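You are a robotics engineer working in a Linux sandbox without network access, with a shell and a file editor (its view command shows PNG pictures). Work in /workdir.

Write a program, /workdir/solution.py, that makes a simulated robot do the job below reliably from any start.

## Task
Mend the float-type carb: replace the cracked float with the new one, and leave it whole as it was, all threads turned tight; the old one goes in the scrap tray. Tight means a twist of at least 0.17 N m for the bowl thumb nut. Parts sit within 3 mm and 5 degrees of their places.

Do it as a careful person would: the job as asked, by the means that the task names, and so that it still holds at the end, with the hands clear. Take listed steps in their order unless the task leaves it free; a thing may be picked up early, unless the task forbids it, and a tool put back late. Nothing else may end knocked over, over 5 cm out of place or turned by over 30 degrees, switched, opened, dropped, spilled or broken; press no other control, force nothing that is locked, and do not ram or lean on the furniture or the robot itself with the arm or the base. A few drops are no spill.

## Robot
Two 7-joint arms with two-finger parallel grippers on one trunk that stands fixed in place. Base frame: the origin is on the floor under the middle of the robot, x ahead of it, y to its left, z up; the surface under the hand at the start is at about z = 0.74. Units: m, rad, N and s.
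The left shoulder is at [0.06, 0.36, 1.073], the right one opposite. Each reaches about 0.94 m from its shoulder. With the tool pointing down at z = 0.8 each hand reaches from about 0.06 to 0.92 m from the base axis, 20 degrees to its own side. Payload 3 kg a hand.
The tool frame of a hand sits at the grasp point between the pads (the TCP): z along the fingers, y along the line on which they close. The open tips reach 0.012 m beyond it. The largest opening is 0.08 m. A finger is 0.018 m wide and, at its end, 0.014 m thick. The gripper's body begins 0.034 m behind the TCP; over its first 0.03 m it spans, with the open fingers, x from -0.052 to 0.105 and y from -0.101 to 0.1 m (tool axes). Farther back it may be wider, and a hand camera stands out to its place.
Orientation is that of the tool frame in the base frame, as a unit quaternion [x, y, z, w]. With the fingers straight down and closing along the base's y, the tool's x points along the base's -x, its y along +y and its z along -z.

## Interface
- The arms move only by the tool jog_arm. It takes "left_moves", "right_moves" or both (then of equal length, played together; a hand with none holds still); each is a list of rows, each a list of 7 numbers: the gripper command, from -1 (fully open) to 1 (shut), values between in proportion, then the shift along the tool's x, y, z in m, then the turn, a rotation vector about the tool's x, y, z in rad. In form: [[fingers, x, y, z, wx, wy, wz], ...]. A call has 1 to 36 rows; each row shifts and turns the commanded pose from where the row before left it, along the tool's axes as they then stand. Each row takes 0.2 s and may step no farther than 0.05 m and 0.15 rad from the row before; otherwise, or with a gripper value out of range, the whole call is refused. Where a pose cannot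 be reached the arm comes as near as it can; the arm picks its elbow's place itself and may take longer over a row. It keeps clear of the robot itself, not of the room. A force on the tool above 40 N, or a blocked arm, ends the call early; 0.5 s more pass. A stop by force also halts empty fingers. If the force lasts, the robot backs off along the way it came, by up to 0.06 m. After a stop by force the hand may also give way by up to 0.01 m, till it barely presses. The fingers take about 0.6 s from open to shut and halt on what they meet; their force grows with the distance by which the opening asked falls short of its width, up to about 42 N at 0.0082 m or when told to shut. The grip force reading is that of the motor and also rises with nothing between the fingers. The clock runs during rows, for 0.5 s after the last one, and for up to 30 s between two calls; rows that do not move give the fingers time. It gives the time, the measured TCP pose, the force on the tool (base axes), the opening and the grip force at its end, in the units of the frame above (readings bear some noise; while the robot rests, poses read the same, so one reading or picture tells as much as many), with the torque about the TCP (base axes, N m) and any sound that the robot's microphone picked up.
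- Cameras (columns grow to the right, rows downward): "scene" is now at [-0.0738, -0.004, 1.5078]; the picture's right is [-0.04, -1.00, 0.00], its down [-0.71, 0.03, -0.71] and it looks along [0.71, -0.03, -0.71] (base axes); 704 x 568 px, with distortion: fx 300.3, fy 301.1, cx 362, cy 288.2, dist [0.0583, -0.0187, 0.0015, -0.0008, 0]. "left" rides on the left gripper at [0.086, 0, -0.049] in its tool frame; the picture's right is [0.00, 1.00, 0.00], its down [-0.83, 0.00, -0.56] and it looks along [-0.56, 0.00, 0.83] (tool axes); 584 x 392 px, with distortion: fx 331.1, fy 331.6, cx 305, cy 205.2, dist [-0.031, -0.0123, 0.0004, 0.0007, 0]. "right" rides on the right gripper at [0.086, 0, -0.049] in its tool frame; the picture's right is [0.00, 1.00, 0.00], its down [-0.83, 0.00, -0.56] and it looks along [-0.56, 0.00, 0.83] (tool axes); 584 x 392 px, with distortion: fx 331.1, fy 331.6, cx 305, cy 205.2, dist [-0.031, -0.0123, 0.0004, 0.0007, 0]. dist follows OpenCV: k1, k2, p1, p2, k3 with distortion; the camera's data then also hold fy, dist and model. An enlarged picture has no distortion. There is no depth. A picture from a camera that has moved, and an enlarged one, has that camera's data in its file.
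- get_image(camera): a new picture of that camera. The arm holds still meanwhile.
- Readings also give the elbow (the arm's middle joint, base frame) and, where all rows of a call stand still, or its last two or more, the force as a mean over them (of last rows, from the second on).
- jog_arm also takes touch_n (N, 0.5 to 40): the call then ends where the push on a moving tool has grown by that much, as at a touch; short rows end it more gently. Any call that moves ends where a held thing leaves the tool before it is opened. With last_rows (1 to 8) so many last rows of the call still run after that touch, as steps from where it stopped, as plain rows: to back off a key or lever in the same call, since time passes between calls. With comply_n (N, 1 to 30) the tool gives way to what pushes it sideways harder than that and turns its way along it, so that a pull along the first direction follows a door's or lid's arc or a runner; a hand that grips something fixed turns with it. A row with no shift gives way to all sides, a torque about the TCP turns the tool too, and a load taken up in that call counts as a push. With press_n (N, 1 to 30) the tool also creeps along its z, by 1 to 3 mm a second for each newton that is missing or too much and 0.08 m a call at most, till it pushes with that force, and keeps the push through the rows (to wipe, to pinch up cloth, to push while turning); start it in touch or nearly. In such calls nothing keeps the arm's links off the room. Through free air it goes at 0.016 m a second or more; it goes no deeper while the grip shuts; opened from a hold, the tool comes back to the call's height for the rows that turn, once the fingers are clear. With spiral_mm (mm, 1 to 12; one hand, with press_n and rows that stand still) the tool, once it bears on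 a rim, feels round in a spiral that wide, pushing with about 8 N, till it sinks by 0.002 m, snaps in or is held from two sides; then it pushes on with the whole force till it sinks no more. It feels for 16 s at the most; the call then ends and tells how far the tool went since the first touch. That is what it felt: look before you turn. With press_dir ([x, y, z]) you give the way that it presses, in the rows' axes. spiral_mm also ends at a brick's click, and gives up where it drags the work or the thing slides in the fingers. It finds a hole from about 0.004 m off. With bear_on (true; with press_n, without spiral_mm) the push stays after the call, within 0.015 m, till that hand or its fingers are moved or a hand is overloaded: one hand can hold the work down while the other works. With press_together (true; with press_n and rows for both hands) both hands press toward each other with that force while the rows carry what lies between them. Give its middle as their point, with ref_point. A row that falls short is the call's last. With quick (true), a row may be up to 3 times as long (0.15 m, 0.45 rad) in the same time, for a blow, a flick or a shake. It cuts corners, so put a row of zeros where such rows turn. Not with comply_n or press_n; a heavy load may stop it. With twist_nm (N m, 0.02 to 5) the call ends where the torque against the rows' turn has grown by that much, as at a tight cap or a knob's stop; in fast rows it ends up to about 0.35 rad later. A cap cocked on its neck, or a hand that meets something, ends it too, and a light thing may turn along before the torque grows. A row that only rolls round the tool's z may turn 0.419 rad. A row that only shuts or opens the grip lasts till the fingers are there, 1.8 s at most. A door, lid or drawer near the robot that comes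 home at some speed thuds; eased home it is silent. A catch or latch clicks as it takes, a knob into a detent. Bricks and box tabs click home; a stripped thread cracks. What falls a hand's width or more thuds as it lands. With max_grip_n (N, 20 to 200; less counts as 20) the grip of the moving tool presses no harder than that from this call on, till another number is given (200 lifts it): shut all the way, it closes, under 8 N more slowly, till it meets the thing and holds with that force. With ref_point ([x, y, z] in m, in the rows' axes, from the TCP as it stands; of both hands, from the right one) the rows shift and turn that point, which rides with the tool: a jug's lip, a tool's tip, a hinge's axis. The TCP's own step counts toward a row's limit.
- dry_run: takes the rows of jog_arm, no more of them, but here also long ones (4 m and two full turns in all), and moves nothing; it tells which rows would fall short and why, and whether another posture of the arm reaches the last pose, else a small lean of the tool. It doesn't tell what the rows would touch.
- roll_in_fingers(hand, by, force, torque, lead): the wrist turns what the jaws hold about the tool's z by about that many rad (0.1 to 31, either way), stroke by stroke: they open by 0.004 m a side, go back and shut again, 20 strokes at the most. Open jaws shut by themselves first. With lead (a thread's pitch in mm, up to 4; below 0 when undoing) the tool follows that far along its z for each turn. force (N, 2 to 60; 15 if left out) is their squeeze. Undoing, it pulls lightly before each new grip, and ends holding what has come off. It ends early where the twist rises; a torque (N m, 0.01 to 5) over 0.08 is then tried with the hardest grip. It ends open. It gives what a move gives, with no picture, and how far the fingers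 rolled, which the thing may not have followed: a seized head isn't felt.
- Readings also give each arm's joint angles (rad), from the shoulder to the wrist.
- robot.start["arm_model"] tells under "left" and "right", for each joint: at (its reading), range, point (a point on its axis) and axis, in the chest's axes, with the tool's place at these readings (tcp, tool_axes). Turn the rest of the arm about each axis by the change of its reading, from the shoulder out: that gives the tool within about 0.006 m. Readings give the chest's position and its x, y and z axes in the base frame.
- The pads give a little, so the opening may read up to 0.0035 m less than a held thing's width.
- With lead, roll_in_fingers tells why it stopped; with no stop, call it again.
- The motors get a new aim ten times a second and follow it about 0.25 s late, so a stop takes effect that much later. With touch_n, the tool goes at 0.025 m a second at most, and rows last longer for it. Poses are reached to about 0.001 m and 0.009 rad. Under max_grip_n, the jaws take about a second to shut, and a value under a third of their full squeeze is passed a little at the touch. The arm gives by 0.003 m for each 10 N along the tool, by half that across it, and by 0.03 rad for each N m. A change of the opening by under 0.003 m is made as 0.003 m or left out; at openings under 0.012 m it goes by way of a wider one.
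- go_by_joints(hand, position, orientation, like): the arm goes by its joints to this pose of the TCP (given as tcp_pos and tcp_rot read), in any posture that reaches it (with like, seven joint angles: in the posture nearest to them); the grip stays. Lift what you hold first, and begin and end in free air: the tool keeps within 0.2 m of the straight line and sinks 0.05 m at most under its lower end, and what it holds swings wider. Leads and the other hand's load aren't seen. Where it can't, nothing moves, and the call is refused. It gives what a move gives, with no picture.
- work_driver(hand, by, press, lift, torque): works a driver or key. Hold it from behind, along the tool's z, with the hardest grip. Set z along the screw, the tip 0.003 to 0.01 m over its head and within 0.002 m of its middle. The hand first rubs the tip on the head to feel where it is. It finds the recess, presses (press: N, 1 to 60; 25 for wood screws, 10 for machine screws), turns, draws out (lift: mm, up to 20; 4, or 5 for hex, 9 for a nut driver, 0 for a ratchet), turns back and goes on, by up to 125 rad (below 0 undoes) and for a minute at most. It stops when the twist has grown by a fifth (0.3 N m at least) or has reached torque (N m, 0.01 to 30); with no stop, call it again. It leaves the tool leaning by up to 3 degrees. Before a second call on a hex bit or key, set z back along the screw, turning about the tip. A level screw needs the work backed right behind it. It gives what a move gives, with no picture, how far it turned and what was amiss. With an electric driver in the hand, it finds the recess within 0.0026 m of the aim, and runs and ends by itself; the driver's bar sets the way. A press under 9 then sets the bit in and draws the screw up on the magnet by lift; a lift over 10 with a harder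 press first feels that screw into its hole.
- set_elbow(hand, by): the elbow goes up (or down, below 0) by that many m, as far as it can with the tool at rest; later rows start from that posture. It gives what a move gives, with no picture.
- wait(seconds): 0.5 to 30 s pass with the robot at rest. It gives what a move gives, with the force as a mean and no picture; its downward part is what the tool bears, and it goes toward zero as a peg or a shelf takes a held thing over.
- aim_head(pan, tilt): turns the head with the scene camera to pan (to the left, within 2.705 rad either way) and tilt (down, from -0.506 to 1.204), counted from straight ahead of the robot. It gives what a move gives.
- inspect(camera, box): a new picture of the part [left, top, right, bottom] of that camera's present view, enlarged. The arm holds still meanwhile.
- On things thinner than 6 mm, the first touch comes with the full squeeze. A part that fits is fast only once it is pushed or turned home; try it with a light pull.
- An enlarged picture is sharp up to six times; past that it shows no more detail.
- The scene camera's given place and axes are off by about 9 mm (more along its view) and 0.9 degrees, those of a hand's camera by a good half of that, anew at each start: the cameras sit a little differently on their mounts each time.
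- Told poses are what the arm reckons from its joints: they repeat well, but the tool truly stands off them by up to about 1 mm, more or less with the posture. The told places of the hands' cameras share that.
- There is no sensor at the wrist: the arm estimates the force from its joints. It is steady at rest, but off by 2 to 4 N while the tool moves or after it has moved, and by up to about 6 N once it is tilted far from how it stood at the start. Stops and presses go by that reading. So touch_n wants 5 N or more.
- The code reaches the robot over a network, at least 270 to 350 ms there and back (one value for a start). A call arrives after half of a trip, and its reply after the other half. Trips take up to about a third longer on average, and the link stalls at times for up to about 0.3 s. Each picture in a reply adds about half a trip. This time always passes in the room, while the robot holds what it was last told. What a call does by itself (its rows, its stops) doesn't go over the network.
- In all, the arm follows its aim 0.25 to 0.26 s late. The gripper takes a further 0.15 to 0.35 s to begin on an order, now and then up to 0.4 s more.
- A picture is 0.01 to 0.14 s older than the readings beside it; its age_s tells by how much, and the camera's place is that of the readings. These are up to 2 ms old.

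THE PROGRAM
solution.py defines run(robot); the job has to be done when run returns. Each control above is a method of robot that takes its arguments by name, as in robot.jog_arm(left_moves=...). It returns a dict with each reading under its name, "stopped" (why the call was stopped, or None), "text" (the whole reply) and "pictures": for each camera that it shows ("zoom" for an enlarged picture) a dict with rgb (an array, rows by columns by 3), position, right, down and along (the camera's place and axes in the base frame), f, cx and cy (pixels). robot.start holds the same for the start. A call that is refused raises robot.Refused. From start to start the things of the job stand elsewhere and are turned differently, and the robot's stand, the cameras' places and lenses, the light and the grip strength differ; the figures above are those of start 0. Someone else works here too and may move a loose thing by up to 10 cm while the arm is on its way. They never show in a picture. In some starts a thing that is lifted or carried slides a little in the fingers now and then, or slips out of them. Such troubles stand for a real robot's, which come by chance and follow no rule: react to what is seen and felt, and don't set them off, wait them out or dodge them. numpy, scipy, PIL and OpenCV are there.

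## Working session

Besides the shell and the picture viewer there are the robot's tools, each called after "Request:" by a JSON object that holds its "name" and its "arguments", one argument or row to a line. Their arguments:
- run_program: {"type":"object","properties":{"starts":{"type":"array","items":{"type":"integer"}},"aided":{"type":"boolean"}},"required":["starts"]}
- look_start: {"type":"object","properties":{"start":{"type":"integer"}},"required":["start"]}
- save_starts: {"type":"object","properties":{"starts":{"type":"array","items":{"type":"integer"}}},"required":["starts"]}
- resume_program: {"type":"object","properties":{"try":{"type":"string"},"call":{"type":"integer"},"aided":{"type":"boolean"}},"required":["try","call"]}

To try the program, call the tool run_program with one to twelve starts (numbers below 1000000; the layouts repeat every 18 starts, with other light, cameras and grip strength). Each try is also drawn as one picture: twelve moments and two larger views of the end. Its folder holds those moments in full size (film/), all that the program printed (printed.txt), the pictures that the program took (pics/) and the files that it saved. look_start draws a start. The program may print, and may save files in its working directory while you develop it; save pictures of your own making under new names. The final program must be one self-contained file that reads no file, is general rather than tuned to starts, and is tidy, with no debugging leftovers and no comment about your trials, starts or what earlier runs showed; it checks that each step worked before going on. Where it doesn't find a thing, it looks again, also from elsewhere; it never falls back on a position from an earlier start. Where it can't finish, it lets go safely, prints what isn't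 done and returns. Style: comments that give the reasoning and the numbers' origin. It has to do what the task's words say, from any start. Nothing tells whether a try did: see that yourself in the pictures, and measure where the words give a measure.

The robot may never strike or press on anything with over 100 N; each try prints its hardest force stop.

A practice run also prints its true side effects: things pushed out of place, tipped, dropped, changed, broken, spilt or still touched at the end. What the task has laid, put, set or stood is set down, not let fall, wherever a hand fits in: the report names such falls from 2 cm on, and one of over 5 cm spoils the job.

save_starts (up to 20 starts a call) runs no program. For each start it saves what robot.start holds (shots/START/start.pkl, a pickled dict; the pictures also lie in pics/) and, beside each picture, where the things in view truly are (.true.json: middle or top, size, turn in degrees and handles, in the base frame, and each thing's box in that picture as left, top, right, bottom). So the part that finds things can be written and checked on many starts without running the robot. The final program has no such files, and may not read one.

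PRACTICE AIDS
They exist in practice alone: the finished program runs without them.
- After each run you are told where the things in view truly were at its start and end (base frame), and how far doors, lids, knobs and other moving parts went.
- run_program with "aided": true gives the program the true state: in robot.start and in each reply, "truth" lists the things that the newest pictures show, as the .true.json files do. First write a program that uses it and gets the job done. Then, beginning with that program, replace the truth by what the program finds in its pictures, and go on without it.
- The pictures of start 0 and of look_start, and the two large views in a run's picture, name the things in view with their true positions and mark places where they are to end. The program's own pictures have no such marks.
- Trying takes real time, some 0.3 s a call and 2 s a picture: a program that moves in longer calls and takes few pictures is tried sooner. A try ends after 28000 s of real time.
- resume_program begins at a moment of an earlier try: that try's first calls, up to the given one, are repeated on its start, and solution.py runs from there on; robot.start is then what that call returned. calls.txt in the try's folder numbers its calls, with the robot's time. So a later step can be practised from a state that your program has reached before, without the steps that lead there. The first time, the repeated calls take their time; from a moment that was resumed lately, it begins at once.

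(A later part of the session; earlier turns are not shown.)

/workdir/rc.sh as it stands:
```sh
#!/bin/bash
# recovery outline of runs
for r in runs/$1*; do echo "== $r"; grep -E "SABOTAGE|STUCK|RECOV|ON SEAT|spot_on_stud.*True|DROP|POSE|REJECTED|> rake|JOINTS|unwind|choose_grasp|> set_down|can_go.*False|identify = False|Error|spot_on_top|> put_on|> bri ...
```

Request:
{"name": "run_program", "arguments": {
  "starts": [1,2,15,7],
  "aided": true
}}

```text
start 1: the program ran to its end; ended at 591 s after 376 calls; force stops 0; side effects: none; picture: runs/036_start1/film.png
truly, at the start (base frame, m): new float middle [0.672, -0.096, 0.749], turned 111.0 degrees; float bowl middle [0.67, 0.0, 0.817], turned -90.0 degrees; fiber washer middle [0.67, 0.0, 0.838], turned -90.0 degrees; bowl thumb nut middle [0.67, 0.0, 0.847], turned -90.0 degrees; scrap tray top [0.564, -0.109, 0.744], turned -80.0 degrees; scrap tray middle [0.564, -0.109, 0.754], turned -80.0 degrees; head nut middle [0.59, 0.33, 0.748], turned -90.0 degrees; washer peg middle [0.681, 0.177, 0.754], turned -116.0 degrees; push rod middle [0.773, 0.271, 0.801], turned -90.0 degrees; head nut middle [0.59, 0.38, 0.748], turned -90.0 degrees; rocker arm middle [0.685, 0.295, 0.746], turned -90.0 degrees; push rod middle [0.774, 0.321, 0.801], turned -90.0 degrees; rocker arm middle [0.685, 0.35, 0.746], turned -90.0 degrees; head nut middle [0.59, 0.43, 0.748], turned -90.0 degrees; rocker nut middle [0.65, 0.415, 0.749], turned -90.0 degrees
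truly, at the end (base frame, m): new float middle [0.672, -0.096, 0.749], turned 111.0 degrees; float bowl middle [0.492, 0.104, 0.759], turned -90.0 degrees; fiber washer middle [0.54, 0.057, 0.756], turned -50.0 degrees; bowl thumb nut middle [0.541, 0.056, 0.747], turned 92.0 degrees; cracked float middle [0.67, 0.0, 0.811], turned -90.0 degrees; scrap tray top [0.564, -0.109, 0.744], turned -80.0 degrees; head nut middle [0.59, 0.48, 0.748], turned -90.0 degrees; head nut middle [0.59, 0.43, 0.748], turned -90.0 degrees; head nut middle [0.59, 0.38, 0.748], turned -90.0 degrees; head nut middle [0.59, 0.33, 0.748], turned -90.0 degrees; rocker nut middle [0.65, 0.47, 0.749], turned -90.0 degrees; rocker nut middle [0.65, 0.415, 0.749], turned -90.0 degrees; blue valve spring middle [0.71, 0.47, 0.752], turned -90.0 degrees; blue valve spring middle [0.71, 0.415, 0.752], turned -90.0 degrees; rocker arm middle [0.685, 0.35, 0.746], turned -90.0 degrees
Stopped: Stuck('the thumb nut was not found'). Not done: take the thumb nut off; take the washer off; take the bowl off; lay the cracked float in the scrap tray; fit the new float; put the bowl back; put the washer back; screw the thumb nut on tight
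t 590.6 calls 376

start 2: the program ran to its end; ended at 1051 s after 632 calls; force stops 0; side effects: none; picture: runs/036_start2/film.png
truly, at the start (base frame, m): new float middle [0.626, -0.032, 0.749], turned 176.0 degrees; float bowl middle [0.72, 0.0, 0.817], turned -90.0 degrees; fiber washer middle [0.72, 0.0, 0.838], turned -90.0 degrees; bowl thumb nut middle [0.72, 0.0, 0.847], turned -90.0 degrees; scrap tray top [0.718, -0.181, 0.744], turned -84.0 degrees; push rod middle [0.823, 0.271, 0.801], turned -90.0 degrees; head nut middle [0.64, 0.33, 0.748], turned -90.0 degrees; push rod middle [0.824, 0.321, 0.801], turned -90.0 degrees; rocker arm middle [0.735, 0.295, 0.746], turned -90.0 degrees; washer peg middle [0.789, 0.117, 0.754], turned -74.0 degrees; head nut middle [0.64, 0.38, 0.748], turned -90.0 degrees; rocker arm middle [0.735, 0.35, 0.746], turned -90.0 degrees; push rod stand middle [0.825, 0.295, 0.758], turned -90.0 degrees; rocker nut middle [0.7, 0.415, 0.749], turned -90.0 degrees; head nut middle [0.64, 0.43, 0.748], turned -90.0 degrees; blue valve spring middle [0.76, 0.415, 0.752], turned -90.0 degrees
truly, at the end (base frame, m): new float middle [0.615, -0.04, 0.749], turned 139.0 degrees; float bowl middle [0.55, 0.105, 0.759], turned -90.0 degrees; fiber washer middle [0.541, -0.031, 0.742], turned -23.0 degrees; bowl thumb nut middle [0.575, -0.096, 0.747], turned -7.0 degrees; cracked float middle [0.72, 0.0, 0.811], turned -90.0 degrees; scrap tray top [0.718, -0.181, 0.744], turned -84.0 degrees; head nut middle [0.64, 0.48, 0.748], turned -90.0 degrees; head nut middle [0.64, 0.43, 0.748], turned -90.0 degrees; head nut middle [0.64, 0.38, 0.748], turned -90.0 degrees; head nut middle [0.64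, 0.33, 0.748], turned -90.0 degrees; rocker nut middle [0.7, 0.47, 0.749], turned -90.0 degrees; rocker nut middle [0.7, 0.415, 0.749], turned -90.0 degrees
DROP 487 fibre washer [ 0.725 -0.169  0.901] [ 0.726 -0.169  0.799]
Stopped: Stuck('scenario over'). Not done: take the thumb nut off; take the washer off; take the bowl off; lay the cracked float in the scrap tray; fit the new float; put the bowl back; put the washer back; screw the thumb nut on tight
t 1050.8 calls 632

start 15: the program ran to its end; ended at 1331 s after 862 calls; force stops 0; side effects: none; picture: runs/036_start15/film.png
truly, at the start (base frame, m): new float middle [0.544, 0.015, 0.749], turned -25.0 degrees; float bowl middle [0.67, 0.0, 0.817], turned -90.0 degrees; fiber washer middle [0.67, 0.0, 0.838], turned -90.0 degrees; bowl thumb nut middle [0.67, 0.0, 0.847], turned -90.0 degrees; scrap tray top [0.705, -0.159, 0.744], turned -76.0 degrees; push rod middle [0.773, 0.271, 0.801], turned -90.0 degrees; head nut middle [0.59, 0.33, 0.748], turned -90.0 degrees; push rod middle [0.774, 0.321, 0.801], turned -90.0 degrees; rocker arm middle [0.685, 0.295, 0.746], turned -90.0 degrees; head nut middle [0.59, 0.38, 0.748], turned -90.0 degrees; rocker arm middle [0.685, 0.35, 0.746], turned -90.0 degrees; push rod stand middle [0.775, 0.295, 0.758], turned -90.0 degrees; scrap tray middle [0.705, -0.159, 0.754], turned -76.0 degrees; rocker nut middle [0.65, 0.415, 0.749], turned -90.0 degrees; head nut middle [0.59, 0.43, 0.748], turned -90.0 degrees; washer peg middle [0.741, 0.075, 0.754], turned -91.0 degrees
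truly, at the end (base frame, m): new float middle [0.546, 0.025, 0.749], turned -18.0 degrees; float bowl middle [0.501, 0.083, 0.759], turned -89.0 degrees; fiber washer middle [0.54, -0.064, 0.742], turned -87.0 degrees; bowl thumb nut middle [0.546, 0.026, 0.762], turned 117.0 degrees; cracked float middle [0.67, 0.0, 0.811], turned -90.0 degrees; scrap tray top [0.705, -0.159, 0.744], turned -76.0 degrees; head nut middle [0.59, 0.48, 0.748], turned -90.0 degrees; head nut middle [0.59, 0.43, 0.748], turned -90.0 degrees; head nut middle [0.59, 0.38, 0.748], turned -90.0 degrees; head nut middle [0.59, 0.33, 0.748], turned -90.0 degrees; rocker nut middle [0.65, 0.47, 0.749], turned -90.0 degrees; rocker nut middle [0.65, 0.415, 0.749], turned -90.0 degrees; blue valve spring middle [0.71, 0.47, 0.752], turned -90.0 degrees; blue valve spring middle [0.71, 0.415, 0.752], turned -90.0 degrees; rocker arm middle [0.685, 0.35, 0.746], turned -90.0 degrees
DROP 105 fibre washer [ 0.541 -0.064  0.901] [ 0.539 -0.065  0.766]
The fibre washer slipped out of the fingers.
DROP 147 fibre washer [ 0.494 -0.031  0.9  ] [ 0.493 -0.032  0.782]
DROP 200 fibre washer [ 0.52 -0.    0.9 ] [ 0.527 -0.04   0.901]
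Stopped: Stuck('scenario over'). Not done: take the thumb nut off; take the washer off; take the bowl off; lay the cracked float in the scrap tray; fit the new float; put the bowl back; put the washer back; screw the thumb nut on tight
t 1330.4 calls 862

start 7: the program ran to its end; ended at 1587 s after 1121 calls; force stops 0; side effects: none; picture: runs/036_start7/film.png
truly, at the start (base frame, m): new float middle [0.489, 0.056, 0.749], turned 130.0 degrees; float bowl middle [0.67, -0.05, 0.817], turned -90.0 degrees; fiber washer middle [0.67, -0.05, 0.838], turned -90.0 degrees; bowl thumb nut middle [0.67, -0.05, 0.847], turned -90.0 degrees; scrap tray top [0.628, -0.277, 0.744], turned -116.0 degrees; head nut middle [0.59, 0.28, 0.748], turned -90.0 degrees; washer peg middle [0.691, 0.141, 0.754], turned -74.0 degrees; push rod middle [0.773, 0.221, 0.801], turned -90.0 degrees; rocker arm middle [0.685, 0.245, 0.746], turned -90.0 degrees; head nut middle [0.59, 0.33, 0.748], turned -90.0 degrees; push rod middle [0.774, 0.271, 0.801], turned -90.0 degrees; rocker arm middle [0.685, 0.3, 0.746], turned -90.0 degrees; rocker nut middle [0.65, 0.365, 0.749], turned -90.0 degrees; head nut middle [0.59, 0.38, 0.748], turned -90.0 degrees; push rod stand middle [0.775, 0.245, 0.758], turned -90.0 degrees; scrap tray middle [0.628, -0.277, 0.754], turned -116.0 degrees
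truly, at the end (base frame, m): new float middle [0.542, -0.099, 0.763], turned 130.0 degrees; float bowl middle [0.564, 0.037, 0.759], turned -90.0 degrees; fiber washer middle [0.493, -0.082, 0.742], turned -146.0 degrees; bowl thumb nut middle [0.542, -0.1, 0.747], turned 4.0 degrees; cracked float middle [0.67, -0.05, 0.811], turned -90.0 degrees; scrap tray top [0.629, -0.277, 0.744], turned -116.0 degrees; head nut middle [0.59, 0.43, 0.748], turned -90.0 degrees; head nut middle [0.59, 0.38, 0.748], turned -90.0 degrees; head nut middle [0.59, 0.33, 0.748], turned -90.0 degrees; rocker nut middle [0.65, 0.42, 0.749], turned -90.0 degrees; rocker nut middle [0.65, 0.365, 0.749], turned -90.0 degrees; head nut middle [0.59, 0.28, 0.748], turned -90.0 degrees; scrap tray middle [0.629, -0.277, 0.754], turned -116.0 degrees; blue valve spring middle [0.71, 0.42, 0.752], turned -90.0 degrees; blue valve spring middle [0.71, 0.365, 0.752], turned -90.0 degrees
Stopped: Stuck('scenario over'). Not done: take the thumb nut off; take the washer off; take the bowl off; lay the cracked float in the scrap tray; fit the new float; put the bowl back; put the washer back; screw the thumb nut on tight
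t 1586.8 calls 1121
```

```bash
cd /workdir; ./rc.sh 036_start1/ 'SABOT|STUCK|RECOV|DROP|POSE|REJ|rake|set_down' 175 | head -30;  ./rc.sh 036_start2 'SABOT|STUCK|RECOV|DROP|POSE|REJ|rake' 175 | head -50
```

```text
== runs/036_start1/calls.txt
== runs/036_start1/film
== runs/036_start1/film.png
== runs/036_start1/log.txt
== runs/036_start1/pics
== runs/036_start1/printed.txt
== runs/036_start1/solution.py
== runs/036_start1/views.pkl
== runs/036_start2
35 POSE new float [ 0.6269 -0.0318 0.7496] -> [ 0.6269 -0.0318 0.7502] [0. 0. 1.] TRUE [0.626, -0.032] z[0.74, 0.759] yaw176.0 tilt0
136 SABOTAGE washer [ 0.5675 -0.032 0.782 ]
148 POSE fibre washer [ 0.5693 -0.0317 0.7545] -> [ 0.5693 -0.0317 0.7545] [-0.29 -0.01 0.96] TRUE [0.567, -0.032] z[0.754, 0.758] yaw173.0 tilt0
148 RECOVERED [ 0.5699 -0.0317 0.7526]
155 POSE fibre washer [ 0.5689 -0.0315 0.7554] -> [ 0.5689 -0.0315 0.7554] [-0.29 -0.01 0.96] TRUE [0.567, -0.032] z[0.754, 0.758] yaw173.0 tilt0
155 > rake fibre washer
160 POSE fibre washer [ 0.5682 -0.0316 0.757 ] -> [ 0.5682 -0.0316 0.757 ] [-0.3 -0.01 0.95] TRUE [0.567, -0.032] z[0.754, 0.758] yaw173.0 tilt0
173 POSE fibre washer [ 0.5691 -0.0315 0.755 ] -> [ 0.5691 -0.0315 0.755 ] [-0.28 -0.01 0.96] TRUE [0.567, -0.032] z[0.754, 0.758] yaw173.0 tilt0
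173 > rake fibre washer
180 POSE fibre washer [ 0.5687 -0.0314 0.7558] -> [ 0.5687 -0.0314 0.7558] [-0.29 -0.02 0.96] TRUE [0.567, -0.032] z[0.754, 0.758] yaw173.0 tilt0
180 > rake fibre washer
185 POSE fibre washer [ 0.5684 -0.0314 0.7565] -> [ 0.5684 -0.0314 0.7565] [-0.3 -0.02 0.95] TRUE [0.567, -0.032] z[0.754, 0.758] yaw173.0 tilt0
186 > rake fibre washer
193 POSE fibre washer [ 0.5692 -0.0317 0.755 ] -> [ 0.5692 -0.0317 0.755 ] [-0.29 -0.01 0.96] TRUE [0.567, -0.032] z[0.754, 0.758] yaw173.0 tilt0
193 > rake fibre washer
224 POSE fibre washer [ 0.5675 -0.0318 0.7575] -> [ 0.5675 -0.0318 0.7575] [0. 0. 1.] TRUE [0.567, -0.032] z[0.754, 0.758] yaw173.0 tilt0
247 RECOVERED [0.6252 0.0648 0.7407]
258 SABOTAGE washer [0.5622 0.1066 0.806 ]
307 POSE fibre washer [0.5653 0.1069 0.7787] -> [0.5653 0.1069 0.7787] [0.14 0.04 0.99] TRUE [0.564, 0.106] z[0.775, 0.783] yaw159.0 tilt9
335 POSE fibre washer [ 0.5272 -0.0788 0.7424] -> [ 0.5272 -0.0788 0.7427] [0. 0. 1.] TRUE [0.526, -0.079] z[0.74, 0.744] yaw134.0 tilt0
335 RECOVERED [ 0.5272 -0.0788 0.7407]
344 SABOTAGE nut [ 0.6299 -0.0308 0.7882]
407 POSE thumb nut [ 0.6307 -0.0299 0.7687] -> [ 0.6307 -0.0299 0.7687] [0. 0. 1.] TRUE [0.63, -0.031] z[0.759, 0.773] yaw44.0 tilt1
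424 RECOVERED [0.6297 0.0649 0.7407]
433 SABOTAGE nut [ 0.7254 -0.1693 0.7892]
443 POSE thumb nut [ 0.7253 -0.1698 0.753 ] -> [ 0.7253 -0.1698 0.7542] [0. 0. 1.] TRUE [0.725, -0.17] z[0.744, 0.758] yaw43.0 tilt0
472 RECOVERED [ 0.5748 -0.0959 0.7407]
484 SABOTAGE washer [ 0.7254 -0.1693 0.788 ]
487 DROP fibre washer between [ 0.7248 -0.169 0.9009] [ 0.7257 -0.1694 0.7987]
493 POSE fibre washer [ 0.7252 -0.1695 0.7463] -> [ 0.7252 -0.1695 0.7467] [0. 0. 1.] TRUE [0.725, -0.17] z[0.744, 0.748] yaw67.0 tilt0
506 SABOTAGE washer [ 0.7254 -0.1693 0.788 ]
516 POSE fibre washer [ 0.7225 -0.1709 0.7465] -> [ 0.7225 -0.1709 0.7467] [0. 0. 1.] TRUE [0.722, -0.172] z[0.744, 0.748] yaw22.0 tilt0
541 RECOVERED [ 0.5419 -0.0312 0.7407]
552 SABOTAGE new [ 0.5748 -0.0949 0.7897]
610 POSE new float [ 0.5746 -0.0946 0.7639] -> [ 0.5746 -0.0946 0.7639] [0. 0. 1.] TRUE [0.574, -0.095] z[0.754, 0.773] yaw136.0 tilt0
629 RECOVERED [ 0.615 -0.0396 0.7407]grep: runs/036_start1/calls.txt/log.txt: Not a directory
grep: runs/036_start1/film/log.txt: No such file or directory
grep: runs/036_start1/film.png/log.txt: Not a directory
grep: runs/036_start1/log.txt/log.txt: Not a directory
grep: runs/036_start1/pics/log.txt: No such file or directory
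grep: runs/036_start1/printed.txt/log.txt: Not a directory
grep: runs/036_start1/solution.py/log.txt: Not a directory
grep: runs/036_start1/views.pkl/log.txt: Not a directory
```

```bash
cd /workdir; ls; ls dev; ls runs 2>/dev/null | tail; wc -l dev/main.py
```

```text
build.sh
dev
hl.sh
lg.sh
lib.sh
mont.py
pics
pr.sh
rc.sh
runs
scen.sh
shots
solution.py
start0
carbv.py
debug.py
dump.py
e1.py
e10.py
e11.py
e12.py
e13.py
e2.py
e3.py
e4.py
e5.py
e6.py
e7.py
e8.py
e9.py
ed.py
main.py
main_012.py
main_017.py
main_022.py
main_028.py
main_035.py
mounts.pkl
nutang.py
p
scen.py
sm.py
t1.py
t10.py
t11.py
t12.py
t13.py
t14.py
t2.py
t20.py
t21.py
t22.py
t23.py
t24.py
t25.py
t26.py
t27.py
t28.py
t29.py
t3.py
t30.py
t31.py
t32.py
t33.py
t34.py
t4.py
t40.py
t41.py
t42.py
t43.py
t44.py
t45.py
t5.py
t6.py
t7.py
t8.py
t9.py
traymove.py
v1.py
vl.py
xlib.py
035_start125
035_start126
035_start127
035_start128
035_start129
035_start130
036_start1
036_start15
036_start2
036_start7
1656 dev/main.py
```

```bash
cd /workdir; sed -n 1,420p dev/main.py
```

```text
"""Replaces the cracked float of a float-type carb.

The carb is bolted to the bench with its stud pointing up. On the stud sit, from below, the float (its notch over a
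key), the bowl, a fibre washer and the thumb nut. The program takes them off, lays the cracked float in the scrap tray
and builds the stack up again with the new float.

Every step is the same loop (Job.bring): look where the part is, make one try at moving it, look again. So a part that
slips, lands on its side or is moved by someone needs no plan of its own: it is found and taken once more.

Units are m, rad and N, in the base frame. Figures of the robot (sizes of the hand, limits of a row, errors of the
cameras and of the force) come from its description. Sizes of the carb, its parts and the tray are measured on those
things. Their places are found anew with the cameras, and the bench's height by touch.
"""
from contextlib import suppress
from dataclasses import dataclass
from itertools import chain, cycle, islice, product
from typing import Callable, Optional

import cv2
import numpy as np
from scipy.optimize import least_squares
from scipy.spatial import KDTree
from scipy.spatial.transform import Rotation as Rot

MM = 0.001
UP = np.array([0.0, 0.0, 1.0])
DOWN = Rot.from_quat([0, 1, 0, 0])  # fingers straight down and closing along y; this is yaw 0

# The hand.
TIP = 0.0123  # the fingertips' reach beyond the TCP
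TRAVEL = 0.16  # the TCP's height over the bench on its way: the held bowl hangs 0.03 lower, the carb is 0.114 tall
TILTS = (-0.5, 0.87)  # at more lean the camera (below 0) or the gripper's body would meet the bench before the fingers
TOUCH = 8  # a push that counts as a touch: twice the 4 N by which the force of a moving tool can be off

# The carb, in heights over the bench.
STUD_TIP = 0.108
THREAD_START = 0.1065  # the foot of the nut when it rests on the first thread
KEY_TOP = 0.078
TUBE_TOP = 0.095  # the tube round the stud, which guides the float
PITCH = 0.001  # M6
PLATE = (-0.042, 0.046, 0.060, 0.006)  # its base plate: rear and front edge from the stud, half width, thickness

TRAY_SIDE, TRAY_RIM, TRAY_FLOOR = 0.098, 0.028, 0.004


class Stuck(Exception):
    """A step that cannot be finished."""


class Dropped(Exception):
    """The held part has left the fingers."""


# ---------------------------------------------------------------- geometry

def ramp(value, zero, one):
    """A soft threshold, from 0 at one value to 1 at the other."""
    return np.clip((value - zero) / (one - zero), 0, 1)


def wrap(angle):
    return (angle + np.pi) % (2 * np.pi) - np.pi


def about_z(angle):
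    return Rot.from_rotvec(np.multiply.outer(angle, UP))


def leaning(direction, angle):
    """The turn that leans the vertical by an angle toward a direction."""
    return Rot.from_rotvec(angle * np.array([-np.sin(direction), np.cos(direction), 0]))


def frame_of(axis):
    """The least turn that takes the vertical to an axis."""
    return leaning(np.arctan2(axis[1], axis[0]), np.arccos(np.clip(axis[2], -1, 1)))


def orientation(yaw, tilt=0.0):
    """The tool's orientation. It tilts about the closing line, so both fingertips stay equally high."""
    return about_z(yaw) * DOWN * Rot.from_rotvec([0, tilt, 0])


def at(xy, z):
    """The same places at a height z."""
    xy = np.asarray(xy, float)[..., :2]
    return np.concatenate([xy, np.full(xy.shape[:-1] + (1,), z)], -1)


def apart(a, b):
    """The distance as seen from above."""
    return np.linalg.norm(np.asarray(a)[..., :2] - np.asarray(b)[..., :2], axis=-1)


def grid(centre, half, step):
    a = np.arange(-half, half + step / 2, step)
    return np.stack(np.meshgrid(centre[0] + a, centre[1] + a, indexing='ij'), -1)


def circle(radius, count=36):
    a = np.linspace(0, 2 * np.pi, count, endpoint=False)
    return radius * np.c_[np.cos(a), np.sin(a), 0 * a]


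def polyline(corners, step):
    """Points along a chain of straight edges, and the edges' directions there."""
    points, tangents = [], []
    for a, b in zip(np.array(corners[:-1], float), np.array(corners[1:], float)):
        length = np.linalg.norm(b - a)
        points.append(np.linspace(a, b, int(length / step) + 2))
        tangents.append(np.tile((b - a) / length, (len(points[-1]), 1)))
    return np.concatenate(points), np.concatenate(tangents)


def rectangle(x0, x1, half_y, z):
    return [(x0, -half_y, z), (x1, -half_y, z), (x1, half_y, z), (x0, half_y, z), (x0, -half_y, z)]


# ---------------------------------------------------------------- the parts

# Colours are log ratios less those of the bench's wood in the same camera (View.colours), which cancels the camera's
# brightness and cast. Each limit lies between a material and the nearest other one: wood is (0, 0), the washer and
# the tray are over 0.45 redder, brass is over 0.35 yellower, and the cracked float is only a little redder.

def is_white(light, red, yellow):
    return ramp(red + yellow, -0.08, -0.22) * ramp(red, 0.1, 0.0)


def is_red(light, red, yellow):
    return ramp(red, 0.25, 0.45) * ramp(yellow - red, 0.0, -0.3)


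def is_brass(light, red, yellow):
    return ramp(yellow, 0.15, 0.35) * ramp(red, 0.6, 0.45)


def is_shiny_brass(light, red, yellow):
    """Brass, or its glare, which is bright and pale."""
    return np.maximum(is_brass(light, red, yellow), ramp(light, 0.2, 0.4) * ramp(yellow - red, -0.05, 0.05))


def is_brown(light, red, yellow):
    return ramp(red, 0.03, 0.1) * ramp(red, 0.4, 0.3) * ramp(yellow - red, 0.15, 0.08)


# How a corner of a profile shows in a picture: only as a silhouette, wherever it is in sight, or too weakly to use.
SMOOTH, SHARP, FAINT = 0, 1, 2


@dataclass(eq=False)
class Part:
    """A part that is round about its bore: its shape, and what is known of its place."""
    name: str
    profile: np.ndarray  # corners of the half section from foot to top: radius and height in mm, and kind
    rings: tuple  # the circles that show best from above: radius and height in mm
    colour: Callable
    reversible: bool  # it is the same either way up
    width: float  # the opening that is read when it is held: its diameter, less what the pads give
    grip: float  # the TCP's height over its foot; the fingertips stay clear of what it stands on
    seat: float  # its foot's height over the bench when it is mounted
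    guided: float  # the most of that height at which the stud or the tube still keeps it centred
    pos: Optional[np.ndarray] = None  # the middle of its foot
    heading: float = 0.0  # the direction of the side that belongs over the key; on a float, that is the notch
    disturbed: bool = False  # it may have tipped, so one look from above is not enough

    def __post_init__(self):
        self.axis = UP
        self.profile = np.array(self.profile) * [MM, MM, 1]
        self.rings = np.array(self.rings) * MM
        self.radius, self.height = self.profile[:, :2].max(0)
        self.band = self.profile[self.profile[:, 0] == self.radius, 1]  # the heights between which it is widest
        self.waist = self.band.mean()
        self.opening = self.width + 0.014  # 7 mm a side cover the error of a look and the 3 mm steps of the jaws

    @property
    def upright(self):
        return self.axis is UP

    @property
    def middle(self):
        return self.pos + self.waist * self.axis

    @property
    def base(self):
        """The place under the middle, as low as the part reaches."""
        return self.middle - self.depth(self.axis) * UP

    @property
    def top(self):
        """The place over the middle, as high as the part reaches."""
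        return self.middle + self.depth(-self.axis) * UP

    def depth(self, axis):
        """How far the part reaches below its middle when its axis points that way."""
        r, z, _ = self.profile.T
        return (r * np.hypot(*axis[:2]) - (z - self.waist) * axis[2]).max()

    def outline(self, eye):
        """Points (1.2 mm apart) and directions of the edges that an eye sees; all in the part's own frame."""
        run = np.diff(self.profile[:, :2], axis=0)
        normals = np.r_[[[0, 0]], run[:, ::-1] * [1, -1], [[0, 0]]]
        edges = []
        # A corner's circle is a silhouette where just one of its two faces is turned to the eye.
        for i, (r, z, kind) in enumerate(self.profile):
            out = circle(1, max(40, int(2 * np.pi * r / (1.2 * MM))))
            ring = r * out + z * UP
            a, b = (((eye - ring) * (n[0] * out + n[1] * UP)).sum(1) > 0 for n in normals[i:i + 2])
            seen = ((a | b) if kind == SHARP else (a ^ b)) & (kind != FAINT)
            edges.append((ring[seen], np.cross(UP, out[seen])))
        # A cylindrical face adds the two straight flanks that the line of sight grazes.
        for (r, low, _), (out, up) in zip(self.profile, run):
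            if out == 0 and up > 3 * MM:
                flank, along = polyline([(r, 0, low), (r, 0, low + up)], 1.2 * MM)
                aside = np.arccos(min(r / (np.hypot(*eye[:2]) + 1e-9), 1))
                edges += [(about_z(np.arctan2(eye[1], eye[0]) + a).apply(flank), along) for a in (-aside, aside)]
        # What lies behind the widest band is hidden by it.
        points, tangents = map(np.concatenate, zip(*edges))
        rays = eye - points
        share = (np.linspace(*(self.band + [0.5 * MM, -0.5 * MM]), 5)[:, None] - points[:, 2]) / (rays[:, 2] + 1e-9)
        hidden = ((share > 0) & (apart(points + share[..., None] * rays, [0, 0]) < self.radius - 0.5 * MM)).any(0)
        return points[~hidden], tangents[~hidden]


def make_parts():
    nut = Part('thumb nut',
               profile=[(3.3, 0, SHARP), (6.3, 0, SHARP), (6.3, 5, FAINT), (12.1, 5, SHARP), (12.1, 14, SHARP),
                        (3.3, 14, SHARP)],
               rings=((12.1, 14), (3.3, 14)), colour=is_shiny_brass, reversible=False,
               width=0.0232, grip=0.0135, seat=0.100, guided=STUD_TIP)
    washer = Part('fibre washer',
                  profile=[(3.3, 0, SHARP), (9.8, 0, SHARP), (9.8, 4, SHARP), (3.3, 4, SHARP)],
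                  rings=((9.8, 4), (3.3, 4)), colour=is_red, reversible=True,
                  width=0.0187, grip=TIP, seat=0.0965, guided=STUD_TIP)
    bowl = Part('float bowl',
                profile=[(23.7, 0, SHARP), (26.7, 0, SHARP), (26.7, 32.1, SMOOTH), (26.2, 33.8, SMOOTH),
                         (25, 35, SMOOTH), (23.3, 35.5, SMOOTH), (6, 35.5, FAINT), (6, 38, FAINT), (3.7, 38, SHARP)],
                rings=((26.4, 33), (3.7, 38)), colour=is_shiny_brass, reversible=False,
                width=0.0529, grip=0.030, seat=0.058, guided=STUD_TIP - 0.035)
    old, new = (Part(name,
                     profile=[(7, 1.7, SHARP), (8.7, 0, FAINT), (18.3, 0, SMOOTH), (20, 1.7, SMOOTH),
                              (20, 17.3, SMOOTH), (18.3, 19, SMOOTH), (8.7, 19, FAINT), (7, 17.3, SHARP)],
                     rings=((19.5, 18), (7, 17.3)), colour=colour, reversible=True,
                     width=0.0387, grip=0.020, seat=0.062, guided=TUBE_TOP)
                for name, colour in (('cracked float', is_brown), ('new float', is_white)))
    return nut, washer, bowl, old, new


# ---------------------------------------------------------------- seeing

class View:
    """A picture with the geometry of its camera."""

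    def __init__(self, picture, tool=Rot.identity(), mount=np.zeros(6), wood=None):
        self.picture, self.tool, self.wood = picture, tool, wood
        self.image = picture['rgb'].astype(np.float32)
        self.focal = np.array([picture['f'], picture.get('fy', picture['f'])])
        self.remount(mount)

    def remount(self, mount):
        """Corrects the told camera pose by a shift and a turn, both in the tool's axes."""
        told = np.array([self.picture[key] for key in ('right', 'down', 'along')]).T
        self.eye = self.picture['position'] + self.tool.apply(mount[:3])
        self.axes = Rot.from_rotvec(self.tool.apply(mount[3:])).as_matrix() @ told

    def local(self, points):
        return (points - self.eye) @ self.axes

    def scale(self, point):
        """Pixels per metre at a point."""
        return self.focal[0] / max(self.local(point)[2], 0.03)

    def project(self, points):
        """OpenCV's lens model. Rays far outside the picture are clipped, as the distortion would fold them back in."""
        local = self.local(points)
        x, y = (np.clip(local[..., i] / np.maximum(local[..., 2], MM), -1.6, 1.6) for i in (0, 1))
        k1, k2, p1, p2, k3 = self.picture.get('dist', [0] * 5)
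        rr = x * x + y * y
        k = 1 + rr * (k1 + rr * (k2 + rr * k3))
        bent = np.stack([x * k + 2 * p1 * x * y + p2 * (rr + 2 * x * x),
                         y * k + 2 * p2 * x * y + p1 * (rr + 2 * y * y)], -1)
        return bent * self.focal + [self.picture['cx'], self.picture['cy']]

    def inside(self, pixels, margin=2):
        return ((pixels > margin) & (pixels < np.array(self.image.shape[1::-1]) - 1 - margin)).all(-1)

    def sample(self, pixels, image=None):
        """The picture, or another image of its size, at a 2-D array of pixels."""
        return cv2.remap(self.image if image is None else image, pixels.astype(np.float32), None,
                         cv2.INTER_LINEAR, borderMode=cv2.BORDER_REPLICATE)

    def normals(self, points, tangents):
        """The pixels of edge points, and the edges' normals in the picture."""
        pixels = self.project(points)
        along = self.project(points + 0.1 * MM * tangents) - pixels
        return pixels, along[:, ::-1] * [-1, 1] / (np.linalg.norm(along, axis=1, keepdims=True) + 1e-9)

    def learn_wood(self, around):
        """Most of the bench is bare, so the median colour round a place is that of its wood."""
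        pixels = self.project(at(grid(around, 0.25, 0.005), around[2]))
        self.wood = np.median(np.log(self.sample(pixels) + 8)[self.inside(pixels)], axis=0)

    def colours(self, points):
        """Lightness, redness and yellowness at a 2-D array of points, against those of the bench."""
        # The 8 grey levels keep the grain of dark pixels out of the ratios.
        r, g, b = np.moveaxis(np.log(self.sample(self.project(points)) + 8) - self.wood, -1, 0)
        return (r + g + b) / 3, r - g, g - b


def ring_mean(field, inner, outer, step):
    """The mean of a map over a ring round each of its cells."""
    reach = np.linalg.norm(grid((0, 0), int(outer / step) * step, step), axis=-1)
    kernel = (reach >= inner) & (reach <= outer)
    return cv2.filter2D(field.astype(np.float32), -1, kernel / kernel.sum(), borderType=cv2.BORDER_CONSTANT)


def edge_field(image, blur, seen=True):
    """The picture's edges as complex numbers: length up to 1, angle twice that of the edge's normal.

    Doubling the angle makes it the same whichever side is darker. All edges that are well over the grain (the median
    gradient) count alike, since a brass part on wood has far less contrast than a shadow.
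    """
    first, second = np.gradient(cv2.GaussianBlur(image, (0, 0), blur), axis=(0, 1))
    power = (first ** 2 + second ** 2).sum(-1)
    return ((first + 1j * second) ** 2).sum(-1) / (power + 4 * np.median(power[seen]) + 1) * seen


def ring_match(view, cells, z, radius, step):
    """For each cell of a level grid: how well the picture's edges run along a circle round it (up to 1)."""
    pixels = view.project(at(cells, z))
    seen = view.inside(pixels)
    if not seen.any():
        return np.zeros(seen.shape)
    edge = edge_field(view.sample(pixels), 1.0, seen)
    offset = grid((0, 0), int(radius / step) + 2, 1) @ [1, 1j]
    kernel = np.maximum(0, 1 - abs(abs(offset) - radius / step))
    kernel = kernel / kernel.sum() * np.exp(2j * np.angle(offset))
    return sum(cv2.filter2D(f(edge).astype(np.float32), -1, f(kernel), borderType=cv2.BORDER_CONSTANT)
               for f in (np.real, np.imag))


def peaks(score, cells, count, spacing):
    """The highest values of a map and their cells, at least a spacing apart."""
    score = score.copy()
    for _ in range(count):
        best = np.unravel_index(score.argmax(), score.shape)
        yield score[best], cells[best]
        score[apart(cells, cells[best]) < spacing] = -1


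@dataclass
class Sighting:
    """A part's pose in one picture, with the shares of its outline, of its bore and of its face that fit there."""
    pos: np.ndarray
    axis: np.ndarray
    edges: float
    hole: float
    colour: float


# How far a fit is expected to move a part from its first pose: along x, y and z, and in lean about x and y.
FIXED = 1e-5
STANDING = (3 * MM, 3 * MM, FIXED, FIXED, FIXED)  # on a floor of known height
UPRIGHT = (3 * MM, 3 * MM, 3 * MM, FIXED, FIXED)
ON_STUD = (0.4 * MM, 0.4 * MM, MM, 0.03, 0.03)  # the play of a bore on the stud
LOOSE = (3 * MM, 3 * MM, 2 * MM, 0.1, 0.1)

# Axes all round the sphere, about 20 degrees apart: a fit bridges half of that.
AXES = [leaning(direction, np.radians(degrees)).apply(UP)
        for degrees, count in ((0, 1), (18, 6), (40, 12), (65, 18), (90, 24), (115, 18), (140, 12), (162, 6), (180, 1))
        for direction in np.linspace(0, 2 * np.pi, count, endpoint=False)]


def fit(view, part, pos, spread, axis=UP):
    """Draws the part's outline onto the picture's edges, and tells how well it lies there."""
    frame, waist = frame_of(axis), part.waist * UP
    points, tangents = part.outline(frame.inv().apply(view.eye - pos))
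    tangents, middle = frame.apply(tangents), pos + part.waist * axis
    # Lengths in the picture go in units of a pixel or of 0.45 mm, as the profiles are no truer than that.
    unit = max(1.0, 0.45 * MM * view.scale(middle))
    image = cv2.GaussianBlur(view.image, (0, 0), 0.7 * unit)
    prior = np.array(spread, float) ** -2

    def placed(pose, local):
        return middle + pose[:3] + (frame * Rot.from_rotvec([*pose[3:], 0])).apply(local - waist)

    pose, row = np.zeros(5), np.arange(len(points))
    for window in (3.0, 2.0, 1.5, 1.5):
        # Each point looks across the outline for a strong edge near by; a parabola gives its exact offset.
        pixels, normals = view.normals(placed(pose, points), tangents)
        slope = np.stack([((view.project(placed(pose + 1e-5 * e, points)) - pixels) * normals).sum(1) / (1e-5 * unit)
                          for e in np.eye(5)], 1)
        steps = np.arange(-window - 1, window + 1.1, 0.5)
        strips = view.sample(pixels[:, None] + unit * steps[:, None] * normals[:, None], image)
        edge = np.linalg.norm(np.gradient(strips, 0.5, axis=1), axis=2)
        inner = edge[:, 1:-1]
        summit = (inner >= edge[:, :-2]) & (inner > edge[:, 2:])
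        merit = summit * np.sqrt(inner) * np.exp(-0.5 * (steps[1:-1] / window) ** 2)
        best = merit.argmax(1) + 1
        before, peak, after = (edge[row, best + i] for i in (-1, 0, 1))
        offset = steps[best] + 0.25 * (before - after) / np.minimum(before - 2 * peak + after, -1e-6)
        seen = view.inside(pixels)
        trust = seen * (merit.max(1) > 0) * peak ** 2 / (peak ** 2 + 3 ** 2)  # 3 grey levels a unit are only grain
        # Least squares that shed the points on shadows and highlights. Neighbours share their errors: 9 count as one.
        change = np.zeros(5)
        for tolerance in np.geomspace(window, 0.7, 6):
            weight = trust / (1 + ((offset - slope @ change) / tolerance) ** 2) ** 2 / 9
            change = np.linalg.solve(slope.T @ (weight[:, None] * slope) + np.diag(prior),
                                     slope.T @ (weight * offset) - prior * pose)
        pose = pose + change

    # A point fits if its edge is within a unit of the outline and runs along it, not across it.
    close = np.exp(-(offset - slope @ change) ** 4)
    found, along = pixels + unit * offset[:, None] * normals, unit * normals[:, ::-1] * [-1, 1]
    ahead, behind = view.sample(np.stack([found + 0.5 * along, found - 0.5 * along]), image)
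    askew = ((ahead - behind) ** 2).sum(1)
    match = trust * close * np.maximum(peak ** 2 - askew, 0) / (peak ** 2 + askew + 1e-6)
    edges = match.sum() / max(seen.sum(), len(seen) / 2)
    hole = match[apart(points, [0, 0]) < part.profile[-1, 0] + 0.1 * MM]
    # The colour is taken on a circle between bore and rim, on the upper side.
    face = placed(pose, circle(0.7 * part.radius) + waist + 0.8 * axis[2] * (part.band[1] * UP - waist))
```

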